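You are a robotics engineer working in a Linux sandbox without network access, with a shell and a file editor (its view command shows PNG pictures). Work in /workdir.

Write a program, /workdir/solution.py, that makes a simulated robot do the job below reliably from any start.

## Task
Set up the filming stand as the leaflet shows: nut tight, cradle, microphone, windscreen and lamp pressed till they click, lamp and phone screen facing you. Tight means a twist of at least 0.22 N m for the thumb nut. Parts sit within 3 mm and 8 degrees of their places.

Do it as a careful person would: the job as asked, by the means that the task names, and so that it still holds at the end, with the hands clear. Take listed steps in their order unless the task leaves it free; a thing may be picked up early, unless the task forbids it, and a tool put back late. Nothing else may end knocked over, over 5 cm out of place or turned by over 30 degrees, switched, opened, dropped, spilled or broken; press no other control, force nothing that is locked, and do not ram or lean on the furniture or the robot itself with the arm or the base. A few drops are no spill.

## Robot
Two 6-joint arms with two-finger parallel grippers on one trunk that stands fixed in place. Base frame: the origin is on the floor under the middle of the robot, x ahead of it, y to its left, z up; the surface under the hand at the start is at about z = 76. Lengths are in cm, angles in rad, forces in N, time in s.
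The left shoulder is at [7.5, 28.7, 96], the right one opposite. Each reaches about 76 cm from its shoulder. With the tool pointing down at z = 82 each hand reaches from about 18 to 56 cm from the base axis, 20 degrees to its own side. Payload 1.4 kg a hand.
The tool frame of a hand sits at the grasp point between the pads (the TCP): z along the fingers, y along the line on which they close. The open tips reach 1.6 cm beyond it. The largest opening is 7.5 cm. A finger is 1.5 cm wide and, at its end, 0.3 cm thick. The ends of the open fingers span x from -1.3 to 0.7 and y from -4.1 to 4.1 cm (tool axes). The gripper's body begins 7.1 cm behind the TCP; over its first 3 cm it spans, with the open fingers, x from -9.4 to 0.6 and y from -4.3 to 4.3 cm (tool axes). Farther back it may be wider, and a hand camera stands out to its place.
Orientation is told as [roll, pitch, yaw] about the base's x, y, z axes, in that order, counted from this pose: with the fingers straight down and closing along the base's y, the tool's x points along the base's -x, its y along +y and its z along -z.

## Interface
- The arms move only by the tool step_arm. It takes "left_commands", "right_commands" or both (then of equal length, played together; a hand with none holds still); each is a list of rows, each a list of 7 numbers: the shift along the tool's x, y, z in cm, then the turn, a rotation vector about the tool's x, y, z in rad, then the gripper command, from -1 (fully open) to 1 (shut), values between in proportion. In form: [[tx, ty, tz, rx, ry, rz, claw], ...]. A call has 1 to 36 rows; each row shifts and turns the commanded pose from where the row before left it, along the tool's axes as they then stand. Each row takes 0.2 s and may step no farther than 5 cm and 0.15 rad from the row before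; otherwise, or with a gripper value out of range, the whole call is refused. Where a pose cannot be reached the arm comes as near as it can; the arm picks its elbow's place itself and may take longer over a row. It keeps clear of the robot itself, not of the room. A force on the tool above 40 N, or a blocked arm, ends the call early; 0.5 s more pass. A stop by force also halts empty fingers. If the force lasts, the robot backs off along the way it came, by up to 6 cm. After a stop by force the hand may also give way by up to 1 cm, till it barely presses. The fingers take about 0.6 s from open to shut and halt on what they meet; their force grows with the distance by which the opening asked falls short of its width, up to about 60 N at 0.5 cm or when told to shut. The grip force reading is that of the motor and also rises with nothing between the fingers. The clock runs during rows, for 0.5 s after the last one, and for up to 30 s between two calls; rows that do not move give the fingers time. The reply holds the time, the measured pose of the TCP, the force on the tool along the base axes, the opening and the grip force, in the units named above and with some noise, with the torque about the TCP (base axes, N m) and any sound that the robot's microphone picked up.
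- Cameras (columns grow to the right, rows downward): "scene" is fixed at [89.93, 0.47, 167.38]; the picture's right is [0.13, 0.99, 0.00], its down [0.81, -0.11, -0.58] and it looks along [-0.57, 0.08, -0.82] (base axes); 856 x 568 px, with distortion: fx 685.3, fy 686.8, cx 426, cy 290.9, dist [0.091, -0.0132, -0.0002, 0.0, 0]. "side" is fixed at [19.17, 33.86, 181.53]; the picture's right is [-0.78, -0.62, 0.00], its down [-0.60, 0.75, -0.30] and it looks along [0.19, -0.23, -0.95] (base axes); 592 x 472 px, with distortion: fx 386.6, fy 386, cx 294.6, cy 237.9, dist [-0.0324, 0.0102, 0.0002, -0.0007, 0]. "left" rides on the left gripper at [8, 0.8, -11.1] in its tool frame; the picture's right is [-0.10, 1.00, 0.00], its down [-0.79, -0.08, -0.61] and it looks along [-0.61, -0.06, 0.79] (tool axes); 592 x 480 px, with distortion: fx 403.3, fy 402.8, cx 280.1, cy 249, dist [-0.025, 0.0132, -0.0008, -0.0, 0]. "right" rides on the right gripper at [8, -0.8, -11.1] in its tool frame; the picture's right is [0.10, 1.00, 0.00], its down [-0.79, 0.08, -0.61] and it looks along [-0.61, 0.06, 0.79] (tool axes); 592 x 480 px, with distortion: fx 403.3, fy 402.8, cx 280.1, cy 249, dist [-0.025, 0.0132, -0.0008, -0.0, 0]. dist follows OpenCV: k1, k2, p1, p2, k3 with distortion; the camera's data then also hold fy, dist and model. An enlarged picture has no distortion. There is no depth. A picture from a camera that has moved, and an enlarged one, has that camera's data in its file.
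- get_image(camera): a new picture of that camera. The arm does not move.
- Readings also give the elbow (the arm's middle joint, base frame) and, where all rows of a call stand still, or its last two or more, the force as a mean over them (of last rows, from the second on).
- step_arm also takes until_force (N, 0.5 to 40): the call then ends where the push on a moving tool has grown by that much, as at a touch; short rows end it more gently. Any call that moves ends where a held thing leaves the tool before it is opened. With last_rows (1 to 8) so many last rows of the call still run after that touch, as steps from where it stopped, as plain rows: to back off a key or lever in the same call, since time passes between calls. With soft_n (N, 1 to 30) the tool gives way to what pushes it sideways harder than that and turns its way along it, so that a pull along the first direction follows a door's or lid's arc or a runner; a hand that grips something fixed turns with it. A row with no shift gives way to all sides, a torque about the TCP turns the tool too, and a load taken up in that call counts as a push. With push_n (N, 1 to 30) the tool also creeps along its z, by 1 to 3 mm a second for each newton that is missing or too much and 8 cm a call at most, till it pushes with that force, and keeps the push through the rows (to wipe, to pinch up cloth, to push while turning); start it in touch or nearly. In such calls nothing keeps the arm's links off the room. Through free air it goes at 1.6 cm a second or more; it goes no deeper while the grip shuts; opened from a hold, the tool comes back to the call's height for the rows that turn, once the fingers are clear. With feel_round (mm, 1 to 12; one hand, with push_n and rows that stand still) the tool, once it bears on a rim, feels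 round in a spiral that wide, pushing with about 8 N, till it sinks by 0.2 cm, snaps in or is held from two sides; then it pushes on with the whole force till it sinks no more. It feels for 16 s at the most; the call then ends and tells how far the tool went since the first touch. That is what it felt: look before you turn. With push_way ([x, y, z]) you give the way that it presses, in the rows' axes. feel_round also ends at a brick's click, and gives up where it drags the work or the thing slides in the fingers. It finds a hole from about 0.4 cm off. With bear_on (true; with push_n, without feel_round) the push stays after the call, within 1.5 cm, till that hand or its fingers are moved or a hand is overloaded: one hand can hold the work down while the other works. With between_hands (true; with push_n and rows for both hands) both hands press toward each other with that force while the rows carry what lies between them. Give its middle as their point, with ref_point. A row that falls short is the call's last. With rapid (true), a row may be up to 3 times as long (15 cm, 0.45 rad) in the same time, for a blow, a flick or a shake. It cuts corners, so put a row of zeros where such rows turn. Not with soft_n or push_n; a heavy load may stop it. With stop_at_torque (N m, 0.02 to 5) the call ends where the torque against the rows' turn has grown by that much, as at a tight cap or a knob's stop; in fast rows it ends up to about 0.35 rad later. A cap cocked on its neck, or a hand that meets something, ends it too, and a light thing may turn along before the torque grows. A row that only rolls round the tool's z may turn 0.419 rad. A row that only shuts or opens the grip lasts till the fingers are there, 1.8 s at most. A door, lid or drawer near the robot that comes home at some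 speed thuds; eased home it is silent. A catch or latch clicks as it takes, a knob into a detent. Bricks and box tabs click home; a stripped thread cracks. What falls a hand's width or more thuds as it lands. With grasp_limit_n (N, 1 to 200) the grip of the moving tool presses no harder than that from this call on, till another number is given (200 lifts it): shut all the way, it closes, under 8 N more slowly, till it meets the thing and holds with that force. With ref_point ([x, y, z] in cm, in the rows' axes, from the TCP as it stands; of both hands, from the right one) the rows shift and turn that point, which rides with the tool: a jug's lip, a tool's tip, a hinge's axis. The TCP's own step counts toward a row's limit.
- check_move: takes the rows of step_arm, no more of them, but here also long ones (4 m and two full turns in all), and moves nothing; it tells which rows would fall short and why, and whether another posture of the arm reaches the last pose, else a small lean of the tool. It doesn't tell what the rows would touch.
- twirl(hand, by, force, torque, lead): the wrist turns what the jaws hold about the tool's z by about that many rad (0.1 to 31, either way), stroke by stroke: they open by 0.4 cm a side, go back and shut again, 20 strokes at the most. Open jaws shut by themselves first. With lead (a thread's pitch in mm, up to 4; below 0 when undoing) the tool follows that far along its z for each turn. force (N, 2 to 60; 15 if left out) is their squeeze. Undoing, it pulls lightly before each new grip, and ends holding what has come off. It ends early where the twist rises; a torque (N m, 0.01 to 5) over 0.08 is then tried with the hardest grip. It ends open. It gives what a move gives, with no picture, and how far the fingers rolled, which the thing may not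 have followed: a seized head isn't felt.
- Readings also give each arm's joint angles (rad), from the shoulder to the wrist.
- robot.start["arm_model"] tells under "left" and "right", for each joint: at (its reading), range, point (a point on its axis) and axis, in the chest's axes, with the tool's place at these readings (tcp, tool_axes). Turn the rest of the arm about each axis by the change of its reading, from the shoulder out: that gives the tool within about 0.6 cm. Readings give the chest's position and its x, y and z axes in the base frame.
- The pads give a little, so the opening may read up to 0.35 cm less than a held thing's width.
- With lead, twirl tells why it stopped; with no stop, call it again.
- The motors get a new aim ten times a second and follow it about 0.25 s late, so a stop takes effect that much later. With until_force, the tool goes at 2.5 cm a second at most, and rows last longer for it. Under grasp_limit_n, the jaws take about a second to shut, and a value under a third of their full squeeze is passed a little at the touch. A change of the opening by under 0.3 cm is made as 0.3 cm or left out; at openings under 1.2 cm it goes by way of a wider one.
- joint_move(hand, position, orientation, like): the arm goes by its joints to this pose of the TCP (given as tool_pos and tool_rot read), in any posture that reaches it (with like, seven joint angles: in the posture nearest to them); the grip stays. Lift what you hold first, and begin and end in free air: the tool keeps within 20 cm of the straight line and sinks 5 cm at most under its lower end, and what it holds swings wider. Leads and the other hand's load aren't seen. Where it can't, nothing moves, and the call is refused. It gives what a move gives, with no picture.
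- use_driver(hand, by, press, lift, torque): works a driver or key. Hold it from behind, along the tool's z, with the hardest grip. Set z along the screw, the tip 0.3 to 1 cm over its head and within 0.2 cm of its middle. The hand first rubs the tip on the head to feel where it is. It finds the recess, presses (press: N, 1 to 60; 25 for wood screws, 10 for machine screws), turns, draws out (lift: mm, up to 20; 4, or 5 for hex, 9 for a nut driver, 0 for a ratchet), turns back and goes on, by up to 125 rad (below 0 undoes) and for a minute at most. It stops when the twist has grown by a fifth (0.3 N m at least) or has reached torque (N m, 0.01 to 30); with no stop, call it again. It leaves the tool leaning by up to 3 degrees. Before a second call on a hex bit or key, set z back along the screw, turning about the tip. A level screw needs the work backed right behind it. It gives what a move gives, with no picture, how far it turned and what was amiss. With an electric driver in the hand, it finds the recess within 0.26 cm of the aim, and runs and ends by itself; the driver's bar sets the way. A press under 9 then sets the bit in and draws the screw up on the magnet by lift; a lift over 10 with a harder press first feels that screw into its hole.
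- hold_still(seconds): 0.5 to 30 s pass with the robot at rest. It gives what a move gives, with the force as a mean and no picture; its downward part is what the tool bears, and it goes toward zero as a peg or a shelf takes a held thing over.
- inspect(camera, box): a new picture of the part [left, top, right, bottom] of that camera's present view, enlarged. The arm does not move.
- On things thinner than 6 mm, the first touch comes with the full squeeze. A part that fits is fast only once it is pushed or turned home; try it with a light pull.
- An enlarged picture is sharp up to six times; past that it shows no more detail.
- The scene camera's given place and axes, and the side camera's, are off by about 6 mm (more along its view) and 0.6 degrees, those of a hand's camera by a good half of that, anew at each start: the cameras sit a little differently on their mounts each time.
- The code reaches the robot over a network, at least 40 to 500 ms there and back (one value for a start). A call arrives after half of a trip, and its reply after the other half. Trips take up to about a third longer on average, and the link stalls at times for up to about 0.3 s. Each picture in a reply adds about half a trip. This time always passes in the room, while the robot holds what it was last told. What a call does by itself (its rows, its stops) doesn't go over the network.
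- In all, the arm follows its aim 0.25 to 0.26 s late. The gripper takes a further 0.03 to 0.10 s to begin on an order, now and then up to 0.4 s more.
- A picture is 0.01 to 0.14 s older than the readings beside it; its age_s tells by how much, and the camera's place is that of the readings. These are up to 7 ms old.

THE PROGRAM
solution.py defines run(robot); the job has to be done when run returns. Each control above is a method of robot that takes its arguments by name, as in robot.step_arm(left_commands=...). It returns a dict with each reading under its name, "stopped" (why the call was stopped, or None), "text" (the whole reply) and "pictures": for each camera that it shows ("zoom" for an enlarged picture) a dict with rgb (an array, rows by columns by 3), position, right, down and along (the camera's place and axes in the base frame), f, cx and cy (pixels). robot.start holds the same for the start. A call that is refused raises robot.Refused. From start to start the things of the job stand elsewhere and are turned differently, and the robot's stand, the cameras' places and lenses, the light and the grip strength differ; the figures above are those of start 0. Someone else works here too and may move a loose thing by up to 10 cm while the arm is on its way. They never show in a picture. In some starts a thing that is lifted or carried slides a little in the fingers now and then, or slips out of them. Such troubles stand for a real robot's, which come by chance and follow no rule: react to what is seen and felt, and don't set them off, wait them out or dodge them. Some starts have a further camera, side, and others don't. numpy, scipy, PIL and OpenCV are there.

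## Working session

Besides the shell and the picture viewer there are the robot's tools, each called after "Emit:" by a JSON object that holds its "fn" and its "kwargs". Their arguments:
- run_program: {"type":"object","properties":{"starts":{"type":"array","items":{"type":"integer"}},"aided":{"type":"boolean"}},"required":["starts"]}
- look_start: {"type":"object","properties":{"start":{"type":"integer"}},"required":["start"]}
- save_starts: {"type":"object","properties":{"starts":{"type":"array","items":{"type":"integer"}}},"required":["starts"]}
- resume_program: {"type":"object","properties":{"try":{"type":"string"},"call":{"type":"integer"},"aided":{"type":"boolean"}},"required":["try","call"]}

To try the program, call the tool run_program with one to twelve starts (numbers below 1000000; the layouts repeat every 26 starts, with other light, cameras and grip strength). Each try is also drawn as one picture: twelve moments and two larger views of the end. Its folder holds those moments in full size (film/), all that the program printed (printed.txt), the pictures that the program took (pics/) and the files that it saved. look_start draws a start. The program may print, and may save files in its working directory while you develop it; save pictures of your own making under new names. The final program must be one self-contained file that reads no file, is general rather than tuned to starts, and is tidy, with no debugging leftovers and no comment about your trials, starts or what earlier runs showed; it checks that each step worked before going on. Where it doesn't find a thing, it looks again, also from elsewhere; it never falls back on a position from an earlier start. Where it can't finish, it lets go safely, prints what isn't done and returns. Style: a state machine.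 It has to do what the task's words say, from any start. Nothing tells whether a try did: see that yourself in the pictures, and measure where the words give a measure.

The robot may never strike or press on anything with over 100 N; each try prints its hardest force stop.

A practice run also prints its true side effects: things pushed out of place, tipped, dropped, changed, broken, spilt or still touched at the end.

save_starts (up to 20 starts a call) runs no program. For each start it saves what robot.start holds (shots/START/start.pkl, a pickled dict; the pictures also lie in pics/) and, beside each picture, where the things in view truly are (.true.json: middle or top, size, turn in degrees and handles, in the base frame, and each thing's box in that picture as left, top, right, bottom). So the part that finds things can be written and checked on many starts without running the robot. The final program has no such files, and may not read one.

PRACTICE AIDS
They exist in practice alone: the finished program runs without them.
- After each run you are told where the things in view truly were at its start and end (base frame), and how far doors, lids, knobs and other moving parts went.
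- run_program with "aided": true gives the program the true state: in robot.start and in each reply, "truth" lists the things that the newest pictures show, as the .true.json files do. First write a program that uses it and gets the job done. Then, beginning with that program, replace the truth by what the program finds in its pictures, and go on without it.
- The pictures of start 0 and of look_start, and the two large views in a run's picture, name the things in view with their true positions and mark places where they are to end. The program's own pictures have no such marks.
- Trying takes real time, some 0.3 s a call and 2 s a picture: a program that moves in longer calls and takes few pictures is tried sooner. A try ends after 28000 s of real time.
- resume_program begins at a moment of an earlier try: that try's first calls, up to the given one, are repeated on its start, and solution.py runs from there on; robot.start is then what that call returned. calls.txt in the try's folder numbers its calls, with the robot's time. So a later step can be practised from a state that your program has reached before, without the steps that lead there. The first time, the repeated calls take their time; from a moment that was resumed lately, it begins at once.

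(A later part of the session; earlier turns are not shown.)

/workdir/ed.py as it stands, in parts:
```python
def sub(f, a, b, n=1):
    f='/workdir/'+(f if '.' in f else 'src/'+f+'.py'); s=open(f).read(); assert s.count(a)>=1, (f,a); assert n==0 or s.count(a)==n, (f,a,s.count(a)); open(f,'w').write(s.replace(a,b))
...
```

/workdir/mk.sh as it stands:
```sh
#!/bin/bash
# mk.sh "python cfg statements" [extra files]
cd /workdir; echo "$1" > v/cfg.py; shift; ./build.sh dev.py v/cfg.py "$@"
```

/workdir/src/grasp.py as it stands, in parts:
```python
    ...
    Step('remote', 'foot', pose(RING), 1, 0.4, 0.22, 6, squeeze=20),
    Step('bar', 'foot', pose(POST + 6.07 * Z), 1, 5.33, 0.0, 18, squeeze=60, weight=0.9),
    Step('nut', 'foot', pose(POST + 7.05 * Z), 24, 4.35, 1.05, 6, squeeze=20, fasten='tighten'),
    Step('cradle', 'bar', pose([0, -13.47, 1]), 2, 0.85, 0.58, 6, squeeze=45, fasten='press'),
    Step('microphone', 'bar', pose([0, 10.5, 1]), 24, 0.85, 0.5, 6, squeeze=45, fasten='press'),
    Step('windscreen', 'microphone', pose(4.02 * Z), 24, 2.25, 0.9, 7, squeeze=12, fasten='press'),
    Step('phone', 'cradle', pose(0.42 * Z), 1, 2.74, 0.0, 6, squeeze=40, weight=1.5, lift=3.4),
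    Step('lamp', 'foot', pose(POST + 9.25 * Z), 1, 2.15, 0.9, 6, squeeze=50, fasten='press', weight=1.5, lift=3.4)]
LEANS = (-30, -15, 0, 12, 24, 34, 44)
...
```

```bash
cd /workdir && cat src/world.py
```

```text
# ---------------------------------------------------------------- the scene

TABLE, BOARD = 76.0, 0.9  # height of the top, and thickness of the board on it
SHAPES = dict(foot=foot_shape, remote=remote_shape, bar=bar_shape, nut=nut_shape, cradle=cradle_shape,
              microphone=microphone_shape, windscreen=windscreen_shape, phone=phone_shape, lamp=lamp_shape)
HOLDERS = dict(foot=pose([5, 0, 0]), bar=pose([-12, 1, 1]), phone=pose([7.5, -32, 0]) @ turn(Z, 90), lamp=pose([7, 30, 1.2]))
LOOSE = dict(  # points of a part that show a tone
    windscreen=[(RED, lathe([(1.1, 0.8), (1.1, 2.0), (0.7, 3.2)], 6).reshape(-1, 3))],
    nut=[(RED, at_height(circle(1.2, 12), 1.2))],
    remote=[(RED, at_height(circle(0.3, 4) + [0, 0.71], 1.2)), (LIGHT, at_height(inset(EGG, 0.4), 1.1))],
    cradle=[(DARK, np.mgrid[0:1, -3.4:3.5:1.7, 0.5:2.8:1.1].reshape(3, -1).T)],
    microphone=[(tone, lathe([(radius, z) for z in heights], 6).reshape(-1, 3))
                for tone, radius, heights in ((DARK, 0.5, (0.4, 1.1)), (RED, 0.5, (3.05, 3.3)), (DARK, 0.5, (1.8, 2.4)))])
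FALLS = dict(  # the ways in which a part that fell may come to lie
    remote=turn(Y, [0, 180]), bar=turn(Y, [0, 180]), nut=turn(Y, [0, 90]), windscreen=turn(Y, [0, 90]), microphone=[LYING],
    cradle=[LYING, turn(Y, 180), turn(X, 90)], phone=turn(Y, [90, -90]), lamp=turn(Y, [90, -90]))
TWINS = dict(cradle=[pose(3.16 * Z) @ turn(X, 180)], microphone=[pose(4.02 * Z) @ turn(X, 180)], remote=[turn(Z, 180)])
Trial = namedtuple('Trial', 'merit fit values covariance')


def headings(thing, rest):
    """The turns about the vertical that tell a lying part's poses apart."""
    return turn(Z, np.arange(0, 360, 360 if thing.name in ('nut', 'windscreen') and rest[2, 2] > 0.9 else 15))


def room_shape():
    """The table and the leaflet, in the board's frame."""
    leaflet = np.array([at_height(rectangle(depth, 46) + [x, 0], z) for x, depth, z in ((30, 19.5, -0.9), (33, 1.0, 28))])
    return Shape(4.0).solid(box((-20, 60), (-100, 100), (-5, -BOARD))).solid(leaflet)


class World:
    """The arms, the cameras and the things, as far as they have been seen."""

    def __init__(self, robot):
        self.robot, self.belief = robot, Belief()
        self.arms = {side: Arm(robot, self.belief, side) for side in HANDS}
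        self.lenses = {side: arm.lens for side, arm in self.arms.items()}
        self.fixed = [name for name in ('scene', 'side') if name in robot.start['pictures']]
        for name in self.fixed:
            picture = robot.start['pictures'][name]
            camera = Frame(self.belief, name, None, camera_pose(picture))
            self.lenses[name] = Lens(picture, camera.loosen([0.6, 0.6, 1.2], 0.6, camera.T))
        self.board = Frame(self.belief, 'board', None, pose([45, 5, TABLE + BOARD]), board_shape())
        self.room = Frame(self.belief, 'room', self.board, shape=room_shape())
        self.things = {name: Frame(self.belief, name, self.board, HOLDERS.get(name, pose()), make())
                       for name, make in SHAPES.items()}
        self.trunk, self.missing = trunk_shape(), {self.things[name] for name in LOOSE}
        self.first_views = {}
        self.votes = dict.fromkeys(self.things.values(), 0.0)  # by how much each part's pose is ahead of its twin

    def known(self):
        return [self.board] + [thing for thing in self.things.values() if thing not in self.missing]

    def holder(self, thing):
        return next((arm for arm in self.arms.values() if thing.parent is arm.hand), None)

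    def other(self, arm):
        return self.arms[HANDS[arm.sign > 0]]

    def obstacles(self, without=()):
        things = [(thing.shape, thing.T, 0.0) for thing in self.known() + [self.room] if thing not in without]
        return things + [(self.trunk, pose(), 0.0)]

    def solids(self):
        return self.known() + [self.room] + [body for arm in self.arms.values() for body in arm.bodies]

    def take(self, name, point=None, radius=0.0):
        """A new view, enlarged round a point if one is given."""
        lens = self.lenses[name]
        if point is not None:
            middle, depth = lens.project(point)
            half = lens.size * max(1 / 12, radius * lens.f / max(depth, 1) / lens.size[1])
            if half[1] < 0.42 * lens.size[1]:
                middle = np.clip(middle, half, lens.size - half)
                reply = self.robot.inspect(camera=name, box=[int(v) for v in np.r_[middle - half, middle + half]])
                return View(reply['pictures']['zoom'], lens.camera)
        return View(self.robot.get_image(camera=name)['pictures'][name], lens.camera)

    def fit(self, views, bodies, count=3):
        return Fit(self.belief, views, bodies, self.solids()).solve(count)

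    def trials(self, frame, bodies, views, doubts, about=None, turned=np.eye(4)):
        """Fits things with ever wider doubts (cm, degrees) of a frame, till the views bear them out; changes nothing."""
        belief, home, covariance, tried = self.belief, self.belief.values(), self.belief.covariance, []
        for shift, degrees in doubts:
            belief.covariance, frame.value = covariance.copy(), frame.value @ turned
            belief.refresh()
            frame.loosen(shift, degrees, about)
            fit = self.fit(views, bodies)
            tried.append(Trial(fit.quality - 0.05 * len(tried), fit, belief.values(), belief.covariance))
            belief.set(home)
            if fit.quality > 0.62:
                break
        belief.covariance = covariance
        return max(tried, key=lambda trial: trial.merit)

    def adopt(self, trial):
        """Takes up a trial's result if the views bear it out."""
        if trial.fit.quality > 0.3:
            self.belief.covariance = trial.covariance
            self.belief.set(trial.values)
            trial.fit.keep()
        return trial.fit.quality

    def learn(self, view, bodies):
        """Ties a view to things that it shows; where they fit badly, the hand may be off or the foot pushed."""
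        arm, foot = self.arms.get(view.camera.name), self.things['foot']
        doubts = [(0, 0), (0.3, 1.0)] if arm and bodies is not arm.fingers else [(0, 0)]
        best = self.trials(arm.hand if arm else view.camera, bodies, [view], doubts)
        if best.fit.share(foot) < 0.45 and best.fit.shares.get(foot, (0, 0))[1] > 25:
            pushed = self.trials(foot, bodies, [view], [([0.8, 0.8, 0], [0, 0, 5])])
            best = pushed if pushed.merit > max(best.merit + 0.08, 0.45) else best
        return self.adopt(best)

    def look(self, cameras, point=None, radius=0.0, without=None):
        """New views, each tied to the things that it shows, but for one that may have moved."""
        views = []
        for name in cameras:
            own = name in self.arms and point is not None and length(self.arms[name].hand.position - point) < 18
            views.append(self.take(name, None if own else point, radius))
            if own:
                self.learn(views[-1], self.arms[name].fingers)
            self.learn(views[-1], [thing for thing in self.known() if without not in thing.line()])
        return views

    def watchers(self, thing, point, first):
        """The cameras that add the most to a first one's view of a thing round a point, the best first."""
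        cloud = apply(thing.T, thing.shape.cloud)
        cloud = cloud[np.argsort(length(cloud - point))[:max(20, (length(cloud - point) < 4).sum())]]
        others, merits = [body for body in self.solids() if body is not thing], {}
        for name, lens in self.lenses.items():
            shown, ray = lens.shows(cloud, others).mean(), point - lens.camera.position
            if name != first and shown > 0.2:
                across = length(np.cross(unit(ray), unit(point - self.lenses[first].camera.position)))
                merits[name] = shown * (0.3 + across) * min(lens.f / length(ray), 8)
        return sorted(merits, key=merits.get, reverse=True)

    def shown(self, thing, views):
        """The largest share of a thing that one of the views should show."""
        others = [body for body in self.solids() if body is not thing]
        return max(view.shows(apply(thing.T, thing.shape.cloud), others).mean() for view in views)

    def reshape(self, thing):
        """The foam gives in a grip, and springs back."""
        if thing.name == 'windscreen':
            holder = self.holder(thing)
            thing.shape = windscreen_shape(thing.value[1, :3] * (np.clip(0.96 - holder.width / 3.4, 0, 0.5) if holder else 0))

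    def measure(self, thing, views, doubts, about=None):
        """Fits a thing anew; gives how well the views bear it out, and whether it turned out to lie end for end."""
        about = pose(apply(thing.T, thing.shape.middle)) if about is None else about
        self.reshape(thing)
        best, turned = self.trials(thing, [thing], views, doubts, about), False
        if self.holder(thing) and len(views) > 1 and best.fit.quality < 0.62:
            shifted = self.trials(thing.parent, [thing], views, [(0.5, 2.0)], about)
            best = shifted if shifted.merit > best.merit + 0.03 else best
        if thing.name in TWINS and self.votes[thing] < 150:
            twin = self.trials(thing, [thing], views, doubts, about, *TWINS[thing.name])
            votes = self.votes[thing] + best.fit.support(thing) - twin.fit.support(thing)
            turned = votes < 0 and twin.fit.quality > 0.3
            best, self.votes[thing] = (twin, -votes) if turned else (best, max(votes, 0))
        return self.adopt(best), turned

    def find_board(self, views):
        """Searches the table within the arms' reach for the board with the things in its holders."""
        doubts, tried = self.belief.covariance.copy(), []
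        for x, y in itertools.product((35, 45, 55), (-9, 0, 9, 18)):
            self.board.put(None, pose([x, y, TABLE + BOARD])).loosen([4, 4, 0.3], [0.1, 0.1, 2])
            fit = self.fit(views[:1], self.known(), 1)
            tried.append((fit.quality, self.board.T))
            fit.drop()
        self.belief.covariance = doubts
        self.board.put(None, max(tried, key=lambda t: t[0])[1]).loosen([1.5, 1.5, 0.3], [0.1, 0.1, 1])
        if self.learn(views[0], self.known()) < 0.3:
            return False
        for view in views[1:]:
            self.learn(view, self.known())
        for name in HOLDERS:
            self.things[name].loosen([0.06, 0.06, 0.02], [0.3, 0.3, 0.4])
        return True

    def bare(self, view, grounds):
        """A view's log colours, left out where it shows anything known but the plates of these grounds."""
        free = np.ones(view.size[::-1], np.uint8)
        for body in self.solids():
            for corners in body.shape.corners[body in grounds:]:
                uv, depth = view.project(apply(body.T, corners))
                if depth.min() > 1:
                    cv2.fillConvexPoly(free, cv2.convexHull(np.clip(uv, -9000, 9000).astype(np.int32)), 0)
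        return np.where(free[..., None], np.log(np.maximum(view.rgb, 0) + 14), np.nan)

    def sample(self, view, image, points):
        """An image's values at points in the board's frame."""
        uv = view.project(apply(self.board.T, points))[0].round().astype(int)
        inside = ((uv >= 0) & (uv < view.size)).all(-1, keepdims=True)
        u, v = np.moveaxis(uv * inside, -1, 0)
        return np.where(inside, image[v, u], np.nan)

    def tones(self, view):
        """A function that tells how far points show a tone against the bare board."""
        image, cells = self.bare(view, (self.board, self.room)), np.mgrid[-16:16.1:2, -42:42.1:2, 0:1].reshape(3, -1).T
        colours = self.sample(view, image, cells)
        seen = np.isfinite(colours[:, 0])
        if seen.sum() < 12:
            return lambda points, tone: np.full(points.shape[:-1], np.nan)
        backdrop = np.median(colours[seen][cKDTree(cells[seen]).query(cells, min(45, seen.sum()))[1]], 1).reshape(17, 43, 3)

        def shade(points, tone):
            i, j = np.moveaxis(np.clip((points[..., :2] + [17, 43]) // 2, 0, [16, 42]).astype(int), -1, 0)
            r, g, b = np.moveaxis(self.sample(view, image, points) - backdrop[i, j], -1, 0)
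            return np.clip({RED: (r - g - 0.15) / 0.25, DARK: (-g - 0.15) / 0.45 - np.maximum(r - g - 0.2, 0) / 0.2,
                            LIGHT: np.minimum((b - 0.04) / 0.14, (b - r + 0.04) / 0.06)}[tone], 0, 1)
        return shade

    def changes(self, view):
        """A function that tells how far points look other than in this fixed camera's first view."""
        image = self.bare(view, (self.board, self.room, self.things['foot']))
        change = image - self.first_views.setdefault(view.camera.name, image)
        change = length(change - np.nanmedian(change, (0, 1)))
        return lambda points, tone: self.sample(view, (change / (change + 0.3))[..., None], points)[..., 0]

    def places(self, anywhere):
        """Points on the free part of the board, or on all of it and on the foot and the table round it too."""
        grid = np.mgrid[-19.8:23:0.6, -54:54.1:0.6, 0:1].reshape(3, -1).T
        if anywhere:
            on_foot = (np.abs(apply(inv(self.things['foot'].value), grid)[:, :2]) < [6, 9.5]).all(1)
            return grid + np.outer(RING[2] * on_foot - BOARD * (np.abs(grid[:, :2]) > [17, 43]).any(1), Z)
        taken = np.vstack([apply(inv(self.board.T) @ other.T, other.shape.cloud) for other in self.known()])
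        taken = cKDTree(taken[(taken[:, 2] > 0.3) & (taken[:, 2] < 3.5), :2])
        return grid[(taken.query(grid[:, :2])[0] > 1.6) & (np.abs(grid[:, :2]) < [18.1, 44.1]).all(1)]

    def spots(self, thing, rest, marks, shaders, places, count):
        """The likeliest poses of a part that lies in a given way, by what the shaders tell of its marks and round it."""
        def mean(points, tone):
            found = np.array([shade(points, tone) for shade in shaders])
            return np.nansum(found, (0, -1)) / (np.isfinite(found).sum((0, -1)) + 0.4 * points.shape[-2])

        inner, outer = (mean(places[:, None] + ring, marks[0][0]) for ring in (at_height(circle(0.4, 4), 1.1), at_height(circle(3.5, 8), 0.3)))
        poses = (pose(places[np.argsort(0.6 * outer - inner)[:500], None]) @ headings(thing, rest) @ rest).reshape(-1, 4, 4)
        body = apply(rest, thing.shape.cloud)[:, :2]
        rim = body[np.argmax(body @ circle(1, 16).T, 0)] + circle(1.3, 16)
        scores = np.mean([mean(apply(poses, points), tone) for tone, points in marks], 0)
        scores -= 0.6 * mean(apply(poses @ inv(rest), at_height(rim, 0.3)), marks[-1][0])
        middles, chosen = apply(poses, thing.shape.cloud.mean(0)), []
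        while len(chosen) < count and scores.max() > (0.55 * chosen[0][0] if chosen else 0.1):
            best = scores.argmax()
            chosen.append((scores[best], self.board.T @ poses[best]))
            scores[(length(middles - middles[best]) < 2.5) & (angle_between(poses, poses[best]) < 100)] = 0
        return chosen

    def guesses(self, thing, views):
        """Scored poses for a part: where its tones show on the board, and where the fixed views have changed."""
        found, earlier = [], [view for view in views if view.camera.name in self.first_views]
        if thing.name in LOOSE:
            found += self.spots(thing, RESTS[thing.name], LOOSE[thing.name], list(map(self.tones, views)), self.places(False), 6)
        core = np.vstack([c.mean(0) + share * (c - c.mean(0)) for c in thing.shape.corners for share in (0.3, 0.8)])
        for fallen in FALLS[thing.name] if earlier else ():
            rest = pose(-np.r_[apply(fallen, thing.shape.corners[0]).mean(0)[:2], apply(fallen, thing.shape.cloud)[:, 2].min()]) @ fallen
            found += self.spots(thing, rest, [(None, core[::len(core) // 30 | 1])], list(map(self.changes, earlier)), self.places(True), 4)
        return found

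    def rest(self, thing, T, shift=0.5, degrees=8.0, lean=0.3):
        """Takes a thing to lie about there."""
        self.missing.discard(thing)
        about = pose(apply(T, thing.shape.cloud.mean(0)))
        self.reshape(thing.put(self.board, T).loosen([shift, shift, lean / 15], [lean, lean, degrees], about))

    def ranked(self, thing, views, guesses, *doubts):
        """Scored poses of a missing part after each is fitted to the views, the best first."""
        results = [(0.0, thing.T)]
        for score, T in guesses:
            self.rest(thing, T, *doubts)
            fit = self.fit(views, [thing], 1)
            results.append((fit.share(thing) * min(1.0, 0.4 + score), thing.T))
            fit.drop()
        self.missing.add(thing)
        return sorted(results, key=lambda result: -result[0])

    def look_closer(self, thing, results):
        """Tries the likeliest poses of a part again, also leaning, on enlarged views of their places."""
        middle, found = (lambda T: apply(T, thing.shape.middle)), [(0.0, thing.T)]
        while results and results[0][0] > 0.1 and len(found) < 4 and found[-1][0] < 0.5:
            point = middle(results[0][1])
            near = [(1, T) for _, T in results[1:] if length(middle(T) - point) < 4][:5]
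            near += [(1, T) for T in pose(point) @ headings(thing, results[0][1])[::2] @ pose(-point) @ results[0][1]]
            results = [result for result in results if length(middle(result[1]) - point) >= 4]
            cameras = [name for name, lens in self.lenses.items() if lens.shows(point[None] + Z, self.solids())[0]]
            views = self.look(cameras, point, length(thing.shape.half) + 3)
            flat = self.ranked(thing, views, near, 1.2, 14.0, 4.0)
            leans = pose(point) @ turn(at_height(circle(1, 6), 0), 22) @ pose(-point) if flat[0][0] < 0.65 else ()
            score, T = self.ranked(thing, views, [(1, lean @ T) for _, T in flat[:3] for lean in leans], 0.5, 8.0, 6.0)[0]
            found.append((score, T) if score > flat[0][0] + 0.06 else flat[0])
        return max(found, key=lambda result: result[0])

    def find(self, things, hints=()):
        """Finds these parts, the plainest first, so that none is taken for another."""
        self.missing.update(things)
        views = self.look(self.lenses)
        search = lambda thing: self.ranked(thing, views, [(0.4, T) for T in hints] + self.guesses(thing, views))
        found = {thing: search(thing) for thing in things}
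        for thing in sorted(things, key=lambda thing: -found[thing][0][0]):
            score, T = found[thing][0]
            if any(score < 0.55 or length(T[:3, 3] - other.position) < 5 for other in things if other not in self.missing):
                found[thing] = search(thing)
            if found[thing][0][0] < 0.55 or self.first_views:
                found[thing] = [self.look_closer(thing, found[thing])]
            (score, T), self.votes[thing] = found[thing][0], 0.0
            if score > 0.42:
                self.rest(thing, T, 0.3, 4.0, 1.0)
        for view in views:
            if view.camera.name in self.fixed:
                self.changes(view)
        return found
```

```bash
cd /workdir && cat ed.py && cat > v/e1.py <<'EOF'
import sys; sys.path.insert(0, '/workdir')
from ed import *
sub('grasp', "squeeze=60, weight=0.9)", "squeeze=60, weight=2.0)")
sub('grasp', "0.58, 6, squeeze=45, fasten='press')", "0.58, 6, squeeze=45, fasten='press', weight=0.3)")
sub('grasp', "0.5, 6, squeeze=45, fasten='press')", "0.5, 6, squeeze=45, fasten='press', weight=0.4)")
sub('grasp', "squeeze=40, weight=1.5", "squeeze=40, weight=1.7")
sub('grasp', "fasten='press', weight=1.5", "fasten='press', weight=1.6")
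EOF
python3 v/e1.py && grep -n "Step('" src/grasp.py && ./mk.sh pass && df -h /workdir | tail -1 && du -sh runs
```

```text
def sub(f, a, b, n=1):
    f='/workdir/'+(f if '.' in f else 'src/'+f+'.py'); s=open(f).read(); assert s.count(a)>=1, (f,a); assert n==0 or s.count(a)==n, (f,a,s.count(a)); open(f,'w').write(s.replace(a,b))
def redef(f, name, text):
    """replace a def (method or function) by new text"""
    import re
    f='/workdir/'+(f if '.' in f else 'src/'+f+'.py'); L=open(f).read().split('\n')
    idx=[i for i,l in enumerate(L) if re.match(r'\s*(def|class) '+name+r'\b',l) and (len(l)-len(l.lstrip()))==(len(text)-len(text.lstrip(' ')))]
    assert len(idx)==1,(name,idx); i=idx[0]; ind=len(L[i])-len(L[i].lstrip()); j=i+1
    while j<len(L) and (not L[j].strip() or len(L[j])-len(L[j].lstrip())>ind): j+=1
    while not L[j-1].strip(): j-=1
    open(f,'w').write('\n'.join(L[:i]+text.rstrip('\n').split('\n')+L[j:]))
11:    Step('remote', 'foot', pose(RING), 1, 0.4, 0.22, 6, squeeze=20),
12:    Step('bar', 'foot', pose(POST + 6.07 * Z), 1, 5.33, 0.0, 18, squeeze=60, weight=2.0),
13:    Step('nut', 'foot', pose(POST + 7.05 * Z), 24, 4.35, 1.05, 6, squeeze=20, fasten='tighten'),
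14:    Step('cradle', 'bar', pose([0, -13.47, 1]), 2, 0.85, 0.58, 6, squeeze=45, fasten='press', weight=0.3),
15:    Step('microphone', 'bar', pose([0, 10.5, 1]), 24, 0.85, 0.5, 6, squeeze=45, fasten='press', weight=0.4),
16:    Step('windscreen', 'microphone', pose(4.02 * Z), 24, 2.25, 0.9, 7, squeeze=12, fasten='press'),
17:    Step('phone', 'cradle', pose(0.42 * Z), 1, 2.74, 0.0, 6, squeeze=40, weight=1.7, lift=3.4),
18:    Step('lamp', 'foot', pose(POST + 9.25 * Z), 1, 2.15, 0.9, 6, squeeze=50, fasten='press', weight=1.6, lift=3.4)]
/dev/vda        252G  6.9G   75G   9% /
5.3G	runs
```

Emit:
{"fn": "run_program", "kwargs": {"starts": [18,20,22,23,25,35,43,45,29,30]}}

```text
start 18: the program ran to its end; ended at 972 s after 520 calls; force stops 0; side effects: none; picture: runs/033_start18/film.png
truly, at the start (base frame, cm): shutter remote middle [47.9, -39.3, 77.5], turned 81.0 degrees; cross bar middle [25.0, -1.0, 78.4], turned -90.0 degrees; pink phone middle [44.5, -32.0, 84.2], turned 0.0 degrees; thumb nut middle [32.2, -13.0, 77.6], turned 107.0 degrees; phone cradle middle [26.5, -24.6, 77.7], turned 176.0 degrees; microphone middle [39.4, 23.1, 77.9], turned -73.0 degrees; foam windscreen middle [32.9, 27.1, 78.9], turned -124.0 degrees; small ring lamp middle [44.0, 30.0, 87.6], turned -90.0 degrees; filming stand work board middle [37.0, 0.0, 78.0], turned -90.0 degrees; filming stand foot middle [42.0, 0.0, 82.6], turned -90.0 degrees; leaflet middle [67.0, 0.0, 89.3], turned -90.0 degrees
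truly, at the end (base frame, cm): shutter remote middle [39.1, 0.0, 78.9], turned -90.0 degrees; cross bar middle [44.8, -2.0, 83.4], turned -89.0 degrees; pink phone middle [44.9, -13.6, 91.9], turned -89.0 degrees; thumb nut middle [44.8, 0.0, 84.6], turned 77.0 degrees; phone cradle middle [45.0, -13.5, 85.1], turned 90.0 degrees; microphone middle [44.7, 10.5, 86.6], turned 136.0 degrees; foam windscreen middle [44.7, 10.5, 90.0], turned 169.0 degrees; small ring lamp middle [44.8, 0.0, 95.7], turned -89.0 degrees
truly, parts that move: laptop lid turns from 0 (shut) to 125 (open) degrees: 110.1 at the start, 110.1 to 110.1 on the way, 110.1 at the end
remote: stopped in row 13 (right hand): the held thing left the tool; the commanded pose is now the measured one
nut: it does not show where it was
The stand is set up.

start 20: the program ran to its end; ended at 143 s after 87 calls; force stops 0; side effects: none; picture: runs/033_start20/film.png
truly, at the start (base frame, cm): shutter remote middle [31.5, -28.9, 77.5], turned -79.0 degrees; cross bar middle [30.0, -1.0, 78.4], turned -90.0 degrees; pink phone middle [49.5, -32.0, 84.2], turned 0.0 degrees; thumb nut middle [52.9, -25.6, 77.6], turned -54.0 degrees; phone cradle middle [45.0, -20.1, 77.7], turned -153.0 degrees; microphone middle [43.9, 22.8, 77.9], turned -20.0 degrees; foam windscreen middle [33.7, 24.0, 78.9], turned -73.0 degrees; small ring lamp middle [49.0, 30.0, 87.6], turned -90.0 degrees; filming stand work board middle [42.0, 0.0, 78.0], turned -90.0 degrees; filming stand foot middle [47.0, 0.0, 82.6], turned -90.0 degrees
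truly, at the end (base frame, cm): shutter remote middle [44.2, 0.0, 78.9], turned -90.0 degrees; cross bar middle [30.4, -0.7, 78.4], turned -90.0 degrees; pink phone middle [49.5, -32.0, 84.2], turned 0.0 degrees; thumb nut middle [52.9, -25.6, 77.6], turned -54.0 degrees; phone cradle middle [35.7, -30.2, 77.7], turned -120.0 degrees; microphone middle [43.7, 22.3, 78.0], turned -110.0 degrees; foam windscreen middle [33.7, 24.0, 78.9], turned -73.0 degrees; small ring lamp middle [49.0, 30.0, 87.6], turned -90.0 degrees
bar: stopped in row 7 (right hand): the held thing left the tool; the commanded pose is now the measured one
bar: no hold takes it to its place
bar: no hold takes it to its place
bar: no hold takes it to its place
bar: no hold takes it to its place
bar: no hold takes it to its place
bar: no hold takes it to its place
bar: no hold takes it to its place
bar: no hold takes it to its place
bar: no hold takes it to its place
bar: no hold takes it to its place
bar: no hold takes it to its place
Not done: bar, nut, cradle, microphone, windscreen, phone, lamp

start 22: the program ran to its end; ended at 899 s after 468 calls; force stops 0; side effects: none; picture: runs/033_start22/film.png
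truly, at the start (base frame, cm): shutter remote middle [37.3, -39.4, 77.5], turned -131.0 degrees; cross bar middle [30.0, -6.0, 78.4], turned -90.0 degrees; pink phone middle [49.5, -37.0, 84.2], turned 0.0 degrees; thumb nut middle [53.3, -26.2, 77.6], turned -19.0 degrees; phone cradle middle [30.3, -24.6, 77.7], turned -16.0 degrees; microphone middle [46.3, 12.4, 77.9], turned 127.0 degrees; foam windscreen middle [34.1, 27.1, 78.9], turned -147.0 degrees; small ring lamp middle [49.0, 25.0, 87.6], turned -90.0 degrees; filming stand work board middle [42.0, -5.0, 78.0], turned -90.0 degrees; filming stand foot middle [47.0, -5.0, 82.6], turned -90.0 degrees
truly, at the end (base frame, cm): shutter remote middle [44.1, -5.0, 78.9], turned -90.0 degrees; cross bar middle [49.8, -7.0, 83.4], turned -91.0 degrees; pink phone middle [49.5, -18.6, 91.9], turned -91.0 degrees; thumb nut middle [49.8, -5.0, 84.6], turned 19.0 degrees; phone cradle middle [49.7, -18.5, 85.1], turned 88.0 degrees; microphone middle [49.9, 5.5, 86.6], turned -91.0 degrees; foam windscreen middle [49.9, 5.5, 90.0], turned 125.0 degrees; small ring lamp middle [49.8, -5.0, 95.7], turned -90.0 degrees
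The stand is set up.

start 23: the program ran to its end; ended at 1136 s after 564 calls; force stops 0; side effects: none; picture: runs/033_start23/film.png
truly, at the start (base frame, cm): shutter remote middle [40.4, -39.1, 77.5], turned 21.0 degrees; cross bar middle [30.0, -6.0, 78.4], turned -90.0 degrees; pink phone middle [49.5, -37.0, 84.2], turned 0.0 degrees; thumb nut middle [30.3, -38.4, 77.6], turned -40.0 degrees; phone cradle middle [54.1, -27.8, 77.7], turned -95.0 degrees; microphone middle [32.3, 14.0, 77.9], turned -63.0 degrees; foam windscreen middle [36.2, 18.9, 78.9], turned 10.0 degrees; small ring lamp middle [49.0, 25.0, 87.6], turned -90.0 degrees; filming stand work board middle [42.0, -5.0, 78.0], turned -90.0 degrees; filming stand foot middle [47.0, -5.0, 82.6], turned -90.0 degrees
truly, at the end (base frame, cm): shutter remote middle [44.3, -5.0, 78.9], turned -90.0 degrees; cross bar middle [49.9, -7.0, 83.4], turned -87.0 degrees; pink phone middle [50.5, -18.5, 91.8], turned -87.0 degrees; thumb nut middle [49.8, -5.0, 84.6], turned 67.0 degrees; phone cradle middle [50.4, -18.5, 85.0], turned 93.0 degrees; microphone middle [49.3, 5.5, 86.6], turned -153.0 degrees; foam windscreen middle [49.3, 5.5, 90.0], turned -55.0 degrees; small ring lamp middle [49.8, -5.0, 95.7], turned -90.0 degrees
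cradle: it lies the other way round
cradle: stopped in row 5 (left hand): the held thing left the tool; the commanded pose is now the measured one
The stand is set up.

start 25: the program ran to its end; ended at 854 s after 439 calls; force stops 0; side effects: none; picture: runs/033_start25/film.png
truly, at the start (base frame, cm): shutter remote middle [34.0, -17.5, 77.5], turned -176.0 degrees; cross bar middle [25.0, 14.0, 78.4], turned -90.0 degrees; pink phone middle [44.5, -17.0, 84.2], turned 0.0 degrees; thumb nut middle [40.2, -9.9, 77.6], turned 127.0 degrees; phone cradle middle [28.8, -7.2, 77.7], turned -110.0 degrees; microphone middle [39.5, 36.7, 77.9], turned -139.0 degrees; foam windscreen middle [26.5, 40.5, 78.9], turned 174.0 degrees; small ring lamp middle [44.0, 45.0, 87.6], turned -90.0 degrees; filming stand foot middle [42.0, 15.0, 82.6], turned -90.0 degrees; filming stand work board middle [37.0, 15.0, 78.0], turned -90.0 degrees; leaflet middle [67.0, 15.0, 89.3], turned -90.0 degrees
truly, at the end (base frame, cm): shutter remote middle [39.2, 15.0, 78.9], turned -90.0 degrees; cross bar middle [44.8, 13.0, 83.4], turned -91.0 degrees; pink phone middle [44.6, 1.5, 91.8], turned -90.0 degrees; thumb nut middle [44.8, 15.0, 84.6], turned 138.0 degrees; phone cradle middle [44.5, 1.5, 85.1], turned 90.0 degrees; microphone middle [45.1, 25.5, 86.6], turned -152.0 degrees; foam windscreen middle [45.1, 25.5, 90.0], turned 54.0 degrees; small ring lamp middle [44.8, 15.0, 95.7], turned -91.0 degrees; dragon t-shirt middle [35.4, -60.4, 80.1], its own corners (two of the hem, then the upper outer ends) [[21.9, -56.0, 76.2], [35.5, -58.6, 76.1], [26.9, -68.0, 76.3], [28.5, -52.6, 76.1]], the middle of its top edge [49.4, -61.3, 76.9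], 13% lying open; filming stand work board middle [37.0, 15.0, 78.0], turned -90.0 degrees; filming stand foot middle [42.0, 15.0, 82.6], turned -90.0 degrees
The stand is set up.

start 35: the program ran to its end; ended at 1527 s after 723 calls; force stops 0; side effects: none; picture: runs/033_start35/film.png
truly, at the start (base frame, cm): shutter remote middle [63.3, -28.1, 77.5], turned 18.0 degrees; cross bar middle [35.0, 4.0, 78.4], turned -90.0 degrees; pink phone middle [54.5, -27.0, 84.2], turned 0.0 degrees; thumb nut middle [36.7, -15.8, 77.6], turned -14.0 degrees; phone cradle middle [57.4, -35.0, 77.7], turned 12.0 degrees; microphone middle [45.7, 32.5, 77.9], turned -137.0 degrees; foam windscreen middle [37.3, 30.7, 78.9], turned 72.0 degrees; small ring lamp middle [54.0, 35.0, 87.6], turned -90.0 degrees; filming stand work board middle [47.0, 5.0, 78.0], turned -90.0 degrees; filming stand foot middle [52.0, 5.0, 82.6], turned -90.0 degrees; dragon t-shirt middle [45.4, -70.4, 80.1], its own corners (two of the hem, then the upper outer ends) [[31.9, -66.0, 76.2], [45.5, -68.6, 76.1], [36.9, -78.0, 76.3], [38.5, -62.6, 76.1]], the middle of its top edge [59.4, -71.3, 76.9], 13% lying open
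truly, at the end (base frame, cm): shutter remote middle [47.3, 4.5, 78.9], turned -77.0 degrees; cross bar middle [53.2, 3.8, 83.4], turned -79.0 degrees; pink phone middle [55.5, -7.4, 91.8], turned -81.0 degrees; thumb nut middle [52.8, 5.8, 84.6], turned 19.0 degrees; phone cradle middle [55.5, -7.5, 85.0], turned 99.0 degrees; microphone middle [50.8, 16.1, 86.6], turned -149.0 degrees; foam windscreen middle [50.8, 16.1, 90.0], turned 119.0 degrees; small ring lamp middle [52.8, 5.8, 95.7], turned -77.0 degrees
truly, parts that move: laptop lid turns from 0 (shut) to 125 (open) degrees: 110.1 at the start, 110.1 to 110.1 on the way, 110.1 at the end
phone: the fingers missed it
phone: the right hand fell short
lamp: stopped in row 4 (left hand): the arm was blocked; the commanded pose is now the measured one
lamp: it is stuck
lamp: stopped in row 5 (left hand): the held thing left the tool; the commanded pose is now the measured one
The stand is set up.

start 43: the program ran to its end; ended at 1069 s after 551 calls; force stops 0; side effects: none; picture: runs/033_start43/film.png
truly, at the start (base frame, cm): shutter remote middle [43.0, -27.3, 77.5], turned -1.0 degrees; cross bar middle [35.0, 9.0, 78.4], turned -90.0 degrees; pink phone middle [54.5, -22.0, 84.2], turned 0.0 degrees; thumb nut middle [55.4, -3.6, 77.6], turned -69.0 degrees; phone cradle middle [36.5, -11.3, 77.7], turned -163.0 degrees; microphone middle [49.8, 25.3, 77.9], turned -19.0 degrees; foam windscreen middle [44.5, 37.8, 78.9], turned 47.0 degrees; small ring lamp middle [54.0, 40.0, 87.6], turned -90.0 degrees; filming stand work board middle [47.0, 10.0, 78.0], turned -90.0 degrees; filming stand foot middle [52.0, 10.0, 82.6], turned -90.0 degrees
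truly, at the end (base frame, cm): shutter remote middle [49.3, 10.0, 78.9], turned -90.0 degrees; cross bar middle [54.8, 8.0, 83.4], turned -91.0 degrees; pink phone middle [54.7, -3.5, 91.8], turned -93.0 degrees; thumb nut middle [54.8, 10.0, 84.6], turned -70.0 degrees; phone cradle middle [54.6, -3.5, 85.0], turned 87.0 degrees; microphone middle [55.0, 20.5, 86.6], turned 121.0 degrees; foam windscreen middle [55.0, 20.5, 90.0], turned 38.0 degrees; small ring lamp middle [54.8, 10.0, 95.7], turned -91.0 degrees; dragon t-shirt middle [45.4, -65.4, 80.1], its own corners (two of the hem, then the upper outer ends) [[31.9, -61.0, 76.2], [45.5, -63.6, 76.1], [36.9, -73.0, 76.3], [38.5, -57.6, 76.1]], the middle of its top edge [59.4, -66.3, 76.9], 13% lying open
The stand is set up.

start 45: the program ran to its end; ended at 1226 s after 555 calls; force stops 0; side effects: none; picture: runs/033_start45/film.png
truly, at the start (base frame, cm): shutter remote middle [45.9, -38.0, 77.5], turned -96.0 degrees; cross bar middle [35.0, -6.0, 78.4], turned -90.0 degrees; pink phone middle [54.5, -37.0, 84.2], turned 0.0 degrees; thumb nut middle [30.5, -30.4, 77.6], turned 128.0 degrees; phone cradle middle [50.3, -23.3, 77.7], turned -71.0 degrees; microphone middle [47.4, 15.8, 78.1], turned 31.0 degrees; foam windscreen middle [35.5, 27.0, 78.9], turned -173.0 degrees; small ring lamp middle [54.0, 25.0, 87.6], turned -90.0 degrees; filming stand work board middle [47.0, -5.0, 78.0], turned -90.0 degrees; filming stand foot middle [52.0, -5.0, 82.6], turned -90.0 degrees
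truly, at the end (base frame, cm): shutter remote middle [49.3, -5.0, 78.9], turned -90.0 degrees; cross bar middle [54.9, -7.0, 83.4], turned -88.0 degrees; pink phone middle [55.2, -18.5, 91.8], turned -88.0 degrees; thumb nut middle [54.8, -5.0, 84.6], turned -132.0 degrees; phone cradle middle [55.2, -18.5, 85.0], turned 92.0 degrees; microphone middle [54.5, 5.5, 86.5], turned -157.0 degrees; foam windscreen middle [54.5, 5.5, 90.0], turned -137.0 degrees; small ring lamp middle [54.8, -5.0, 95.7], turned -88.0 degrees
cradle: it lies the other way round
The stand is set up.

start 29: the program ran to its end; ended at 1458 s after 634 calls; force stops 0; side effects: none; picture: runs/033_start29/film.png
truly, at the start (base frame, cm): shutter remote middle [33.2, -37.8, 77.5], turned 22.0 degrees; cross bar middle [30.0, -1.0, 78.4], turned -90.0 degrees; pink phone middle [49.5, -32.0, 84.2], turned 0.0 degrees; thumb nut middle [57.0, -9.1, 77.6], turned -57.0 degrees; phone cradle middle [42.3, -41.0, 77.7], turned 93.0 degrees; microphone middle [45.3, 19.4, 77.9], turned 104.0 degrees; foam windscreen middle [31.2, 29.3, 78.9], turned -19.0 degrees; small ring lamp middle [49.0, 30.0, 87.6], turned -90.0 degrees; filming stand work board middle [42.0, 0.0, 78.0], turned -90.0 degrees; filming stand foot middle [47.0, 0.0, 82.6], turned -90.0 degrees
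truly, at the end (base frame, cm): shutter remote middle [44.3, 0.0, 78.9], turned -90.0 degrees; cross bar middle [49.8, -2.1, 83.4], turned -91.0 degrees; pink phone middle [49.6, -13.6, 91.8], turned -93.0 degrees; thumb nut middle [49.8, 0.0, 84.6], turned -34.0 degrees; phone cradle middle [49.7, -13.6, 85.0], turned 88.0 degrees; microphone middle [50.0, 10.4, 86.6], turned -90.0 degrees; foam windscreen middle [50.0, 10.4, 90.0], turned -129.0 degrees; small ring lamp middle [49.8, 0.0, 95.7], turned -87.0 degrees
cradle: stopped in row 5 (right hand): the held thing left the tool; the commanded pose is now the measured one
windscreen: it did not click
phone: the fingers missed it
The stand is set up.

start 30: the program ran to its end; ended at 878 s after 494 calls; force stops 0; side effects: none; picture: runs/033_start30/film.png
truly, at the start (base frame, cm): shutter remote middle [45.5, -23.2, 77.5], turned -74.0 degrees; cross bar middle [35.0, 9.0, 78.4], turned -90.0 degrees; pink phone middle [54.5, -22.0, 84.2], turned 0.0 degrees; thumb nut middle [34.9, -16.1, 77.6], turned -174.0 degrees; phone cradle middle [53.9, -15.4, 77.7], turned 62.0 degrees; microphone middle [42.2, 32.5, 77.9], turned 3.0 degrees; foam windscreen middle [38.6, 39.5, 78.9], turned 104.0 degrees; small ring lamp middle [54.0, 40.0, 87.6], turned -90.0 degrees; filming stand work board middle [47.0, 10.0, 78.0], turned -90.0 degrees; filming stand foot middle [52.0, 10.0, 82.6], turned -90.0 degrees
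truly, at the end (base frame, cm): shutter remote middle [49.3, 10.0, 78.9], turned -90.0 degrees; cross bar middle [54.8, 7.9, 83.4], turned -92.0 degrees; pink phone middle [54.4, -3.5, 91.9], turned -94.0 degrees; thumb nut middle [54.8, 10.0, 84.6], turned -148.0 degrees; phone cradle middle [54.4, -3.5, 85.1], turned 85.0 degrees; microphone middle [55.3, 20.4, 86.6], turned 166.0 degrees; foam windscreen middle [55.3, 20.4, 90.0], turned 23.0 degrees; small ring lamp middle [54.9, 10.0, 95.7], turned -91.0 degrees; dragon t-shirt middle [45.4, -65.4, 80.1], its own corners (two of the hem, then the upper outer ends) [[31.9, -61.0, 76.2], [45.5, -63.6, 76.1], [36.9, -73.0, 76.3], [38.5, -57.6, 76.1]], the middle of its top edge [59.4, -66.3, 76.9], 13% lying open
The stand is set up.
```

```bash
cd /workdir && cat lg.sh && grep -n "^==\|SETBACK" runs/033_start20/log.txt | head -40; sed -n '/bar plan/,$p' runs/033_start20/log.txt | cut -c1-200 | sed -n '1,75p' | tail -45
```

```text
#!/bin/bash
# lg.sh run [from] [to] : compact log
f=$(ls -d /workdir/runs/$1*/ | head -1)log.txt
sed 's/ sd \[.*//; s/\[\([a-z]*:[0-9.]* *\)*\] //; s/  */ /g; s/\[ /[/g' $f | sed -n "${2:-1},${3:-999}p" | cut -c1-${W:-200}
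1:== 0 remote survey clock 0 real 0 cpu 0 mem 92
3:== 6 remote plan clock 16 real 44 cpu 11 mem 317
5:== 6 remote pick clock 16 real 47 cpu 12 mem 317
14:== 19 remote plan clock 44 real 86 cpu 15 mem 317
16:== 19 remote seat clock 44 real 86 cpu 15 mem 317
23:== 34 remote release clock 61 real 125 cpu 18 mem 317
25:== 38 bar plan clock 65 real 134 cpu 19 mem 317
26:== 38 cradle plan clock 65 real 134 cpu 19 mem 317
28:== 38 cradle pick clock 65 real 135 cpu 20 mem 317
37:== 53 cradle plan clock 93 real 177 cpu 24 mem 317
39:== 53 cradle set_down clock 93 real 177 cpu 24 mem 317
44:== 61 bar plan clock 106 real 203 cpu 26 mem 317
46:== 61 bar pick clock 106 real 204 cpu 27 mem 317
56:  !! SETBACK stopped in row 7 (right hand): the held thing left the tool; the commanded pose is now the measured one
57:== 77 bar recover clock 130 real 237 cpu 30 mem 317
60:== 79 bar plan clock 132 real 239 cpu 30 mem 317
61:== 79 bar search clock 132 real 239 cpu 30 mem 317
64:== 87 bar plan clock 138 real 260 cpu 36 mem 317
67:  !! SETBACK no hold takes it to its place
68:== 87 bar recover clock 138 real 261 cpu 37 mem 317
69:== 87 bar plan clock 138 real 261 cpu 37 mem 317
72:  !! SETBACK no hold takes it to its place
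73:== 87 bar recover clock 138 real 263 cpu 39 mem 317
74:== 87 bar plan clock 138 real 263 cpu 39 mem 317
77:  !! SETBACK no hold takes it to its place
78:== 87 bar recover clock 138 real 264 cpu 40 mem 317
79:== 87 bar plan clock 138 real 264 cpu 40 mem 317
82:  !! SETBACK no hold takes it to its place
83:== 87 bar recover clock 138 real 266 cpu 42 mem 317
84:== 87 bar plan clock 138 real 266 cpu 42 mem 317
87:  !! SETBACK no hold takes it to its place
88:== 87 bar recover clock 138 real 267 cpu 43 mem 317
89:== 87 bar plan clock 138 real 267 cpu 43 mem 317
92:  !! SETBACK no hold takes it to its place
93:== 87 bar recover clock 138 real 268 cpu 44 mem 317
94:== 87 bar plan clock 138 real 269 cpu 44 mem 317
97:  !! SETBACK no hold takes it to its place
98:== 87 bar recover clock 138 real 270 cpu 46 mem 317
99:== 87 bar plan clock 138 real 270 cpu 46 mem 317
102:  !! SETBACK no hold takes it to its place
   >> 76 stopped in row 7 (right hand): the held thing left the tool; the commanded pose is now the measured one
  !! SETBACK stopped in row 7 (right hand): the held thing left the tool; the commanded pose is now the measured one
== 77 bar recover clock 130 real 237 cpu 30 mem 317
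  78 grip right 0.0 60 -> 0.0 41.0
    79 push rows 3 F [0.3 0.4 0.2] M [ 0.03 -0.02  0.  ] w 0.0 off [-193.1   18.   -20.9]
== 79 bar plan clock 132 real 239 cpu 30 mem 317
== 79 bar search clock 132 real 239 cpu 30 mem 317
  closer bar [(0.42, [26.0, 1.0, 77.0]), (0.28, [30.0, -1.0, 81.0]), (0.2, [28.0, 1.0, 77.0]), (0.16, [50.0, -3.0, 83.0])] -> 0.66
  find bar 0.66 [25.7 -0.5 77.2] up[ 0.1  0.  -1. ]
== 87 bar plan clock 138 real 260 cpu 36 mem 317
  route cost 1000.8
  route cost 1000.8
  !! SETBACK no hold takes it to its place
== 87 bar recover clock 138 real 261 cpu 37 mem 317
== 87 bar plan clock 138 real 261 cpu 37 mem 317
  route cost 1000.8
  route cost 1000.8
  !! SETBACK no hold takes it to its place
== 87 bar recover clock 138 real 263 cpu 39 mem 317
== 87 bar plan clock 138 real 263 cpu 39 mem 317
  route cost 1000.8
  route cost 1000.8
  !! SETBACK no hold takes it to its place
== 87 bar recover clock 138 real 264 cpu 40 mem 317
== 87 bar plan clock 138 real 264 cpu 40 mem 317
  route cost 1000.8
  route cost 1000.8
  !! SETBACK no hold takes it to its place
== 87 bar recover clock 138 real 266 cpu 42 mem 317
== 87 bar plan clock 138 real 266 cpu 42 mem 317
  route cost 1000.8
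  route cost 1000.8
  !! SETBACK no hold takes it to its place
== 87 bar recover clock 138 real 267 cpu 43 mem 317
== 87 bar plan clock 138 real 267 cpu 43 mem 317
  route cost 1000.8
  route cost 1000.8
  !! SETBACK no hold takes it to its place
== 87 bar recover clock 138 real 268 cpu 44 mem 317
== 87 bar plan clock 138 real 269 cpu 44 mem 317
  route cost 1000.8
  route cost 1000.8
  !! SETBACK no hold takes it to its place
== 87 bar recover clock 138 real 270 cpu 46 mem 317
== 87 bar plan clock 138 real 270 cpu 46 mem 317
```

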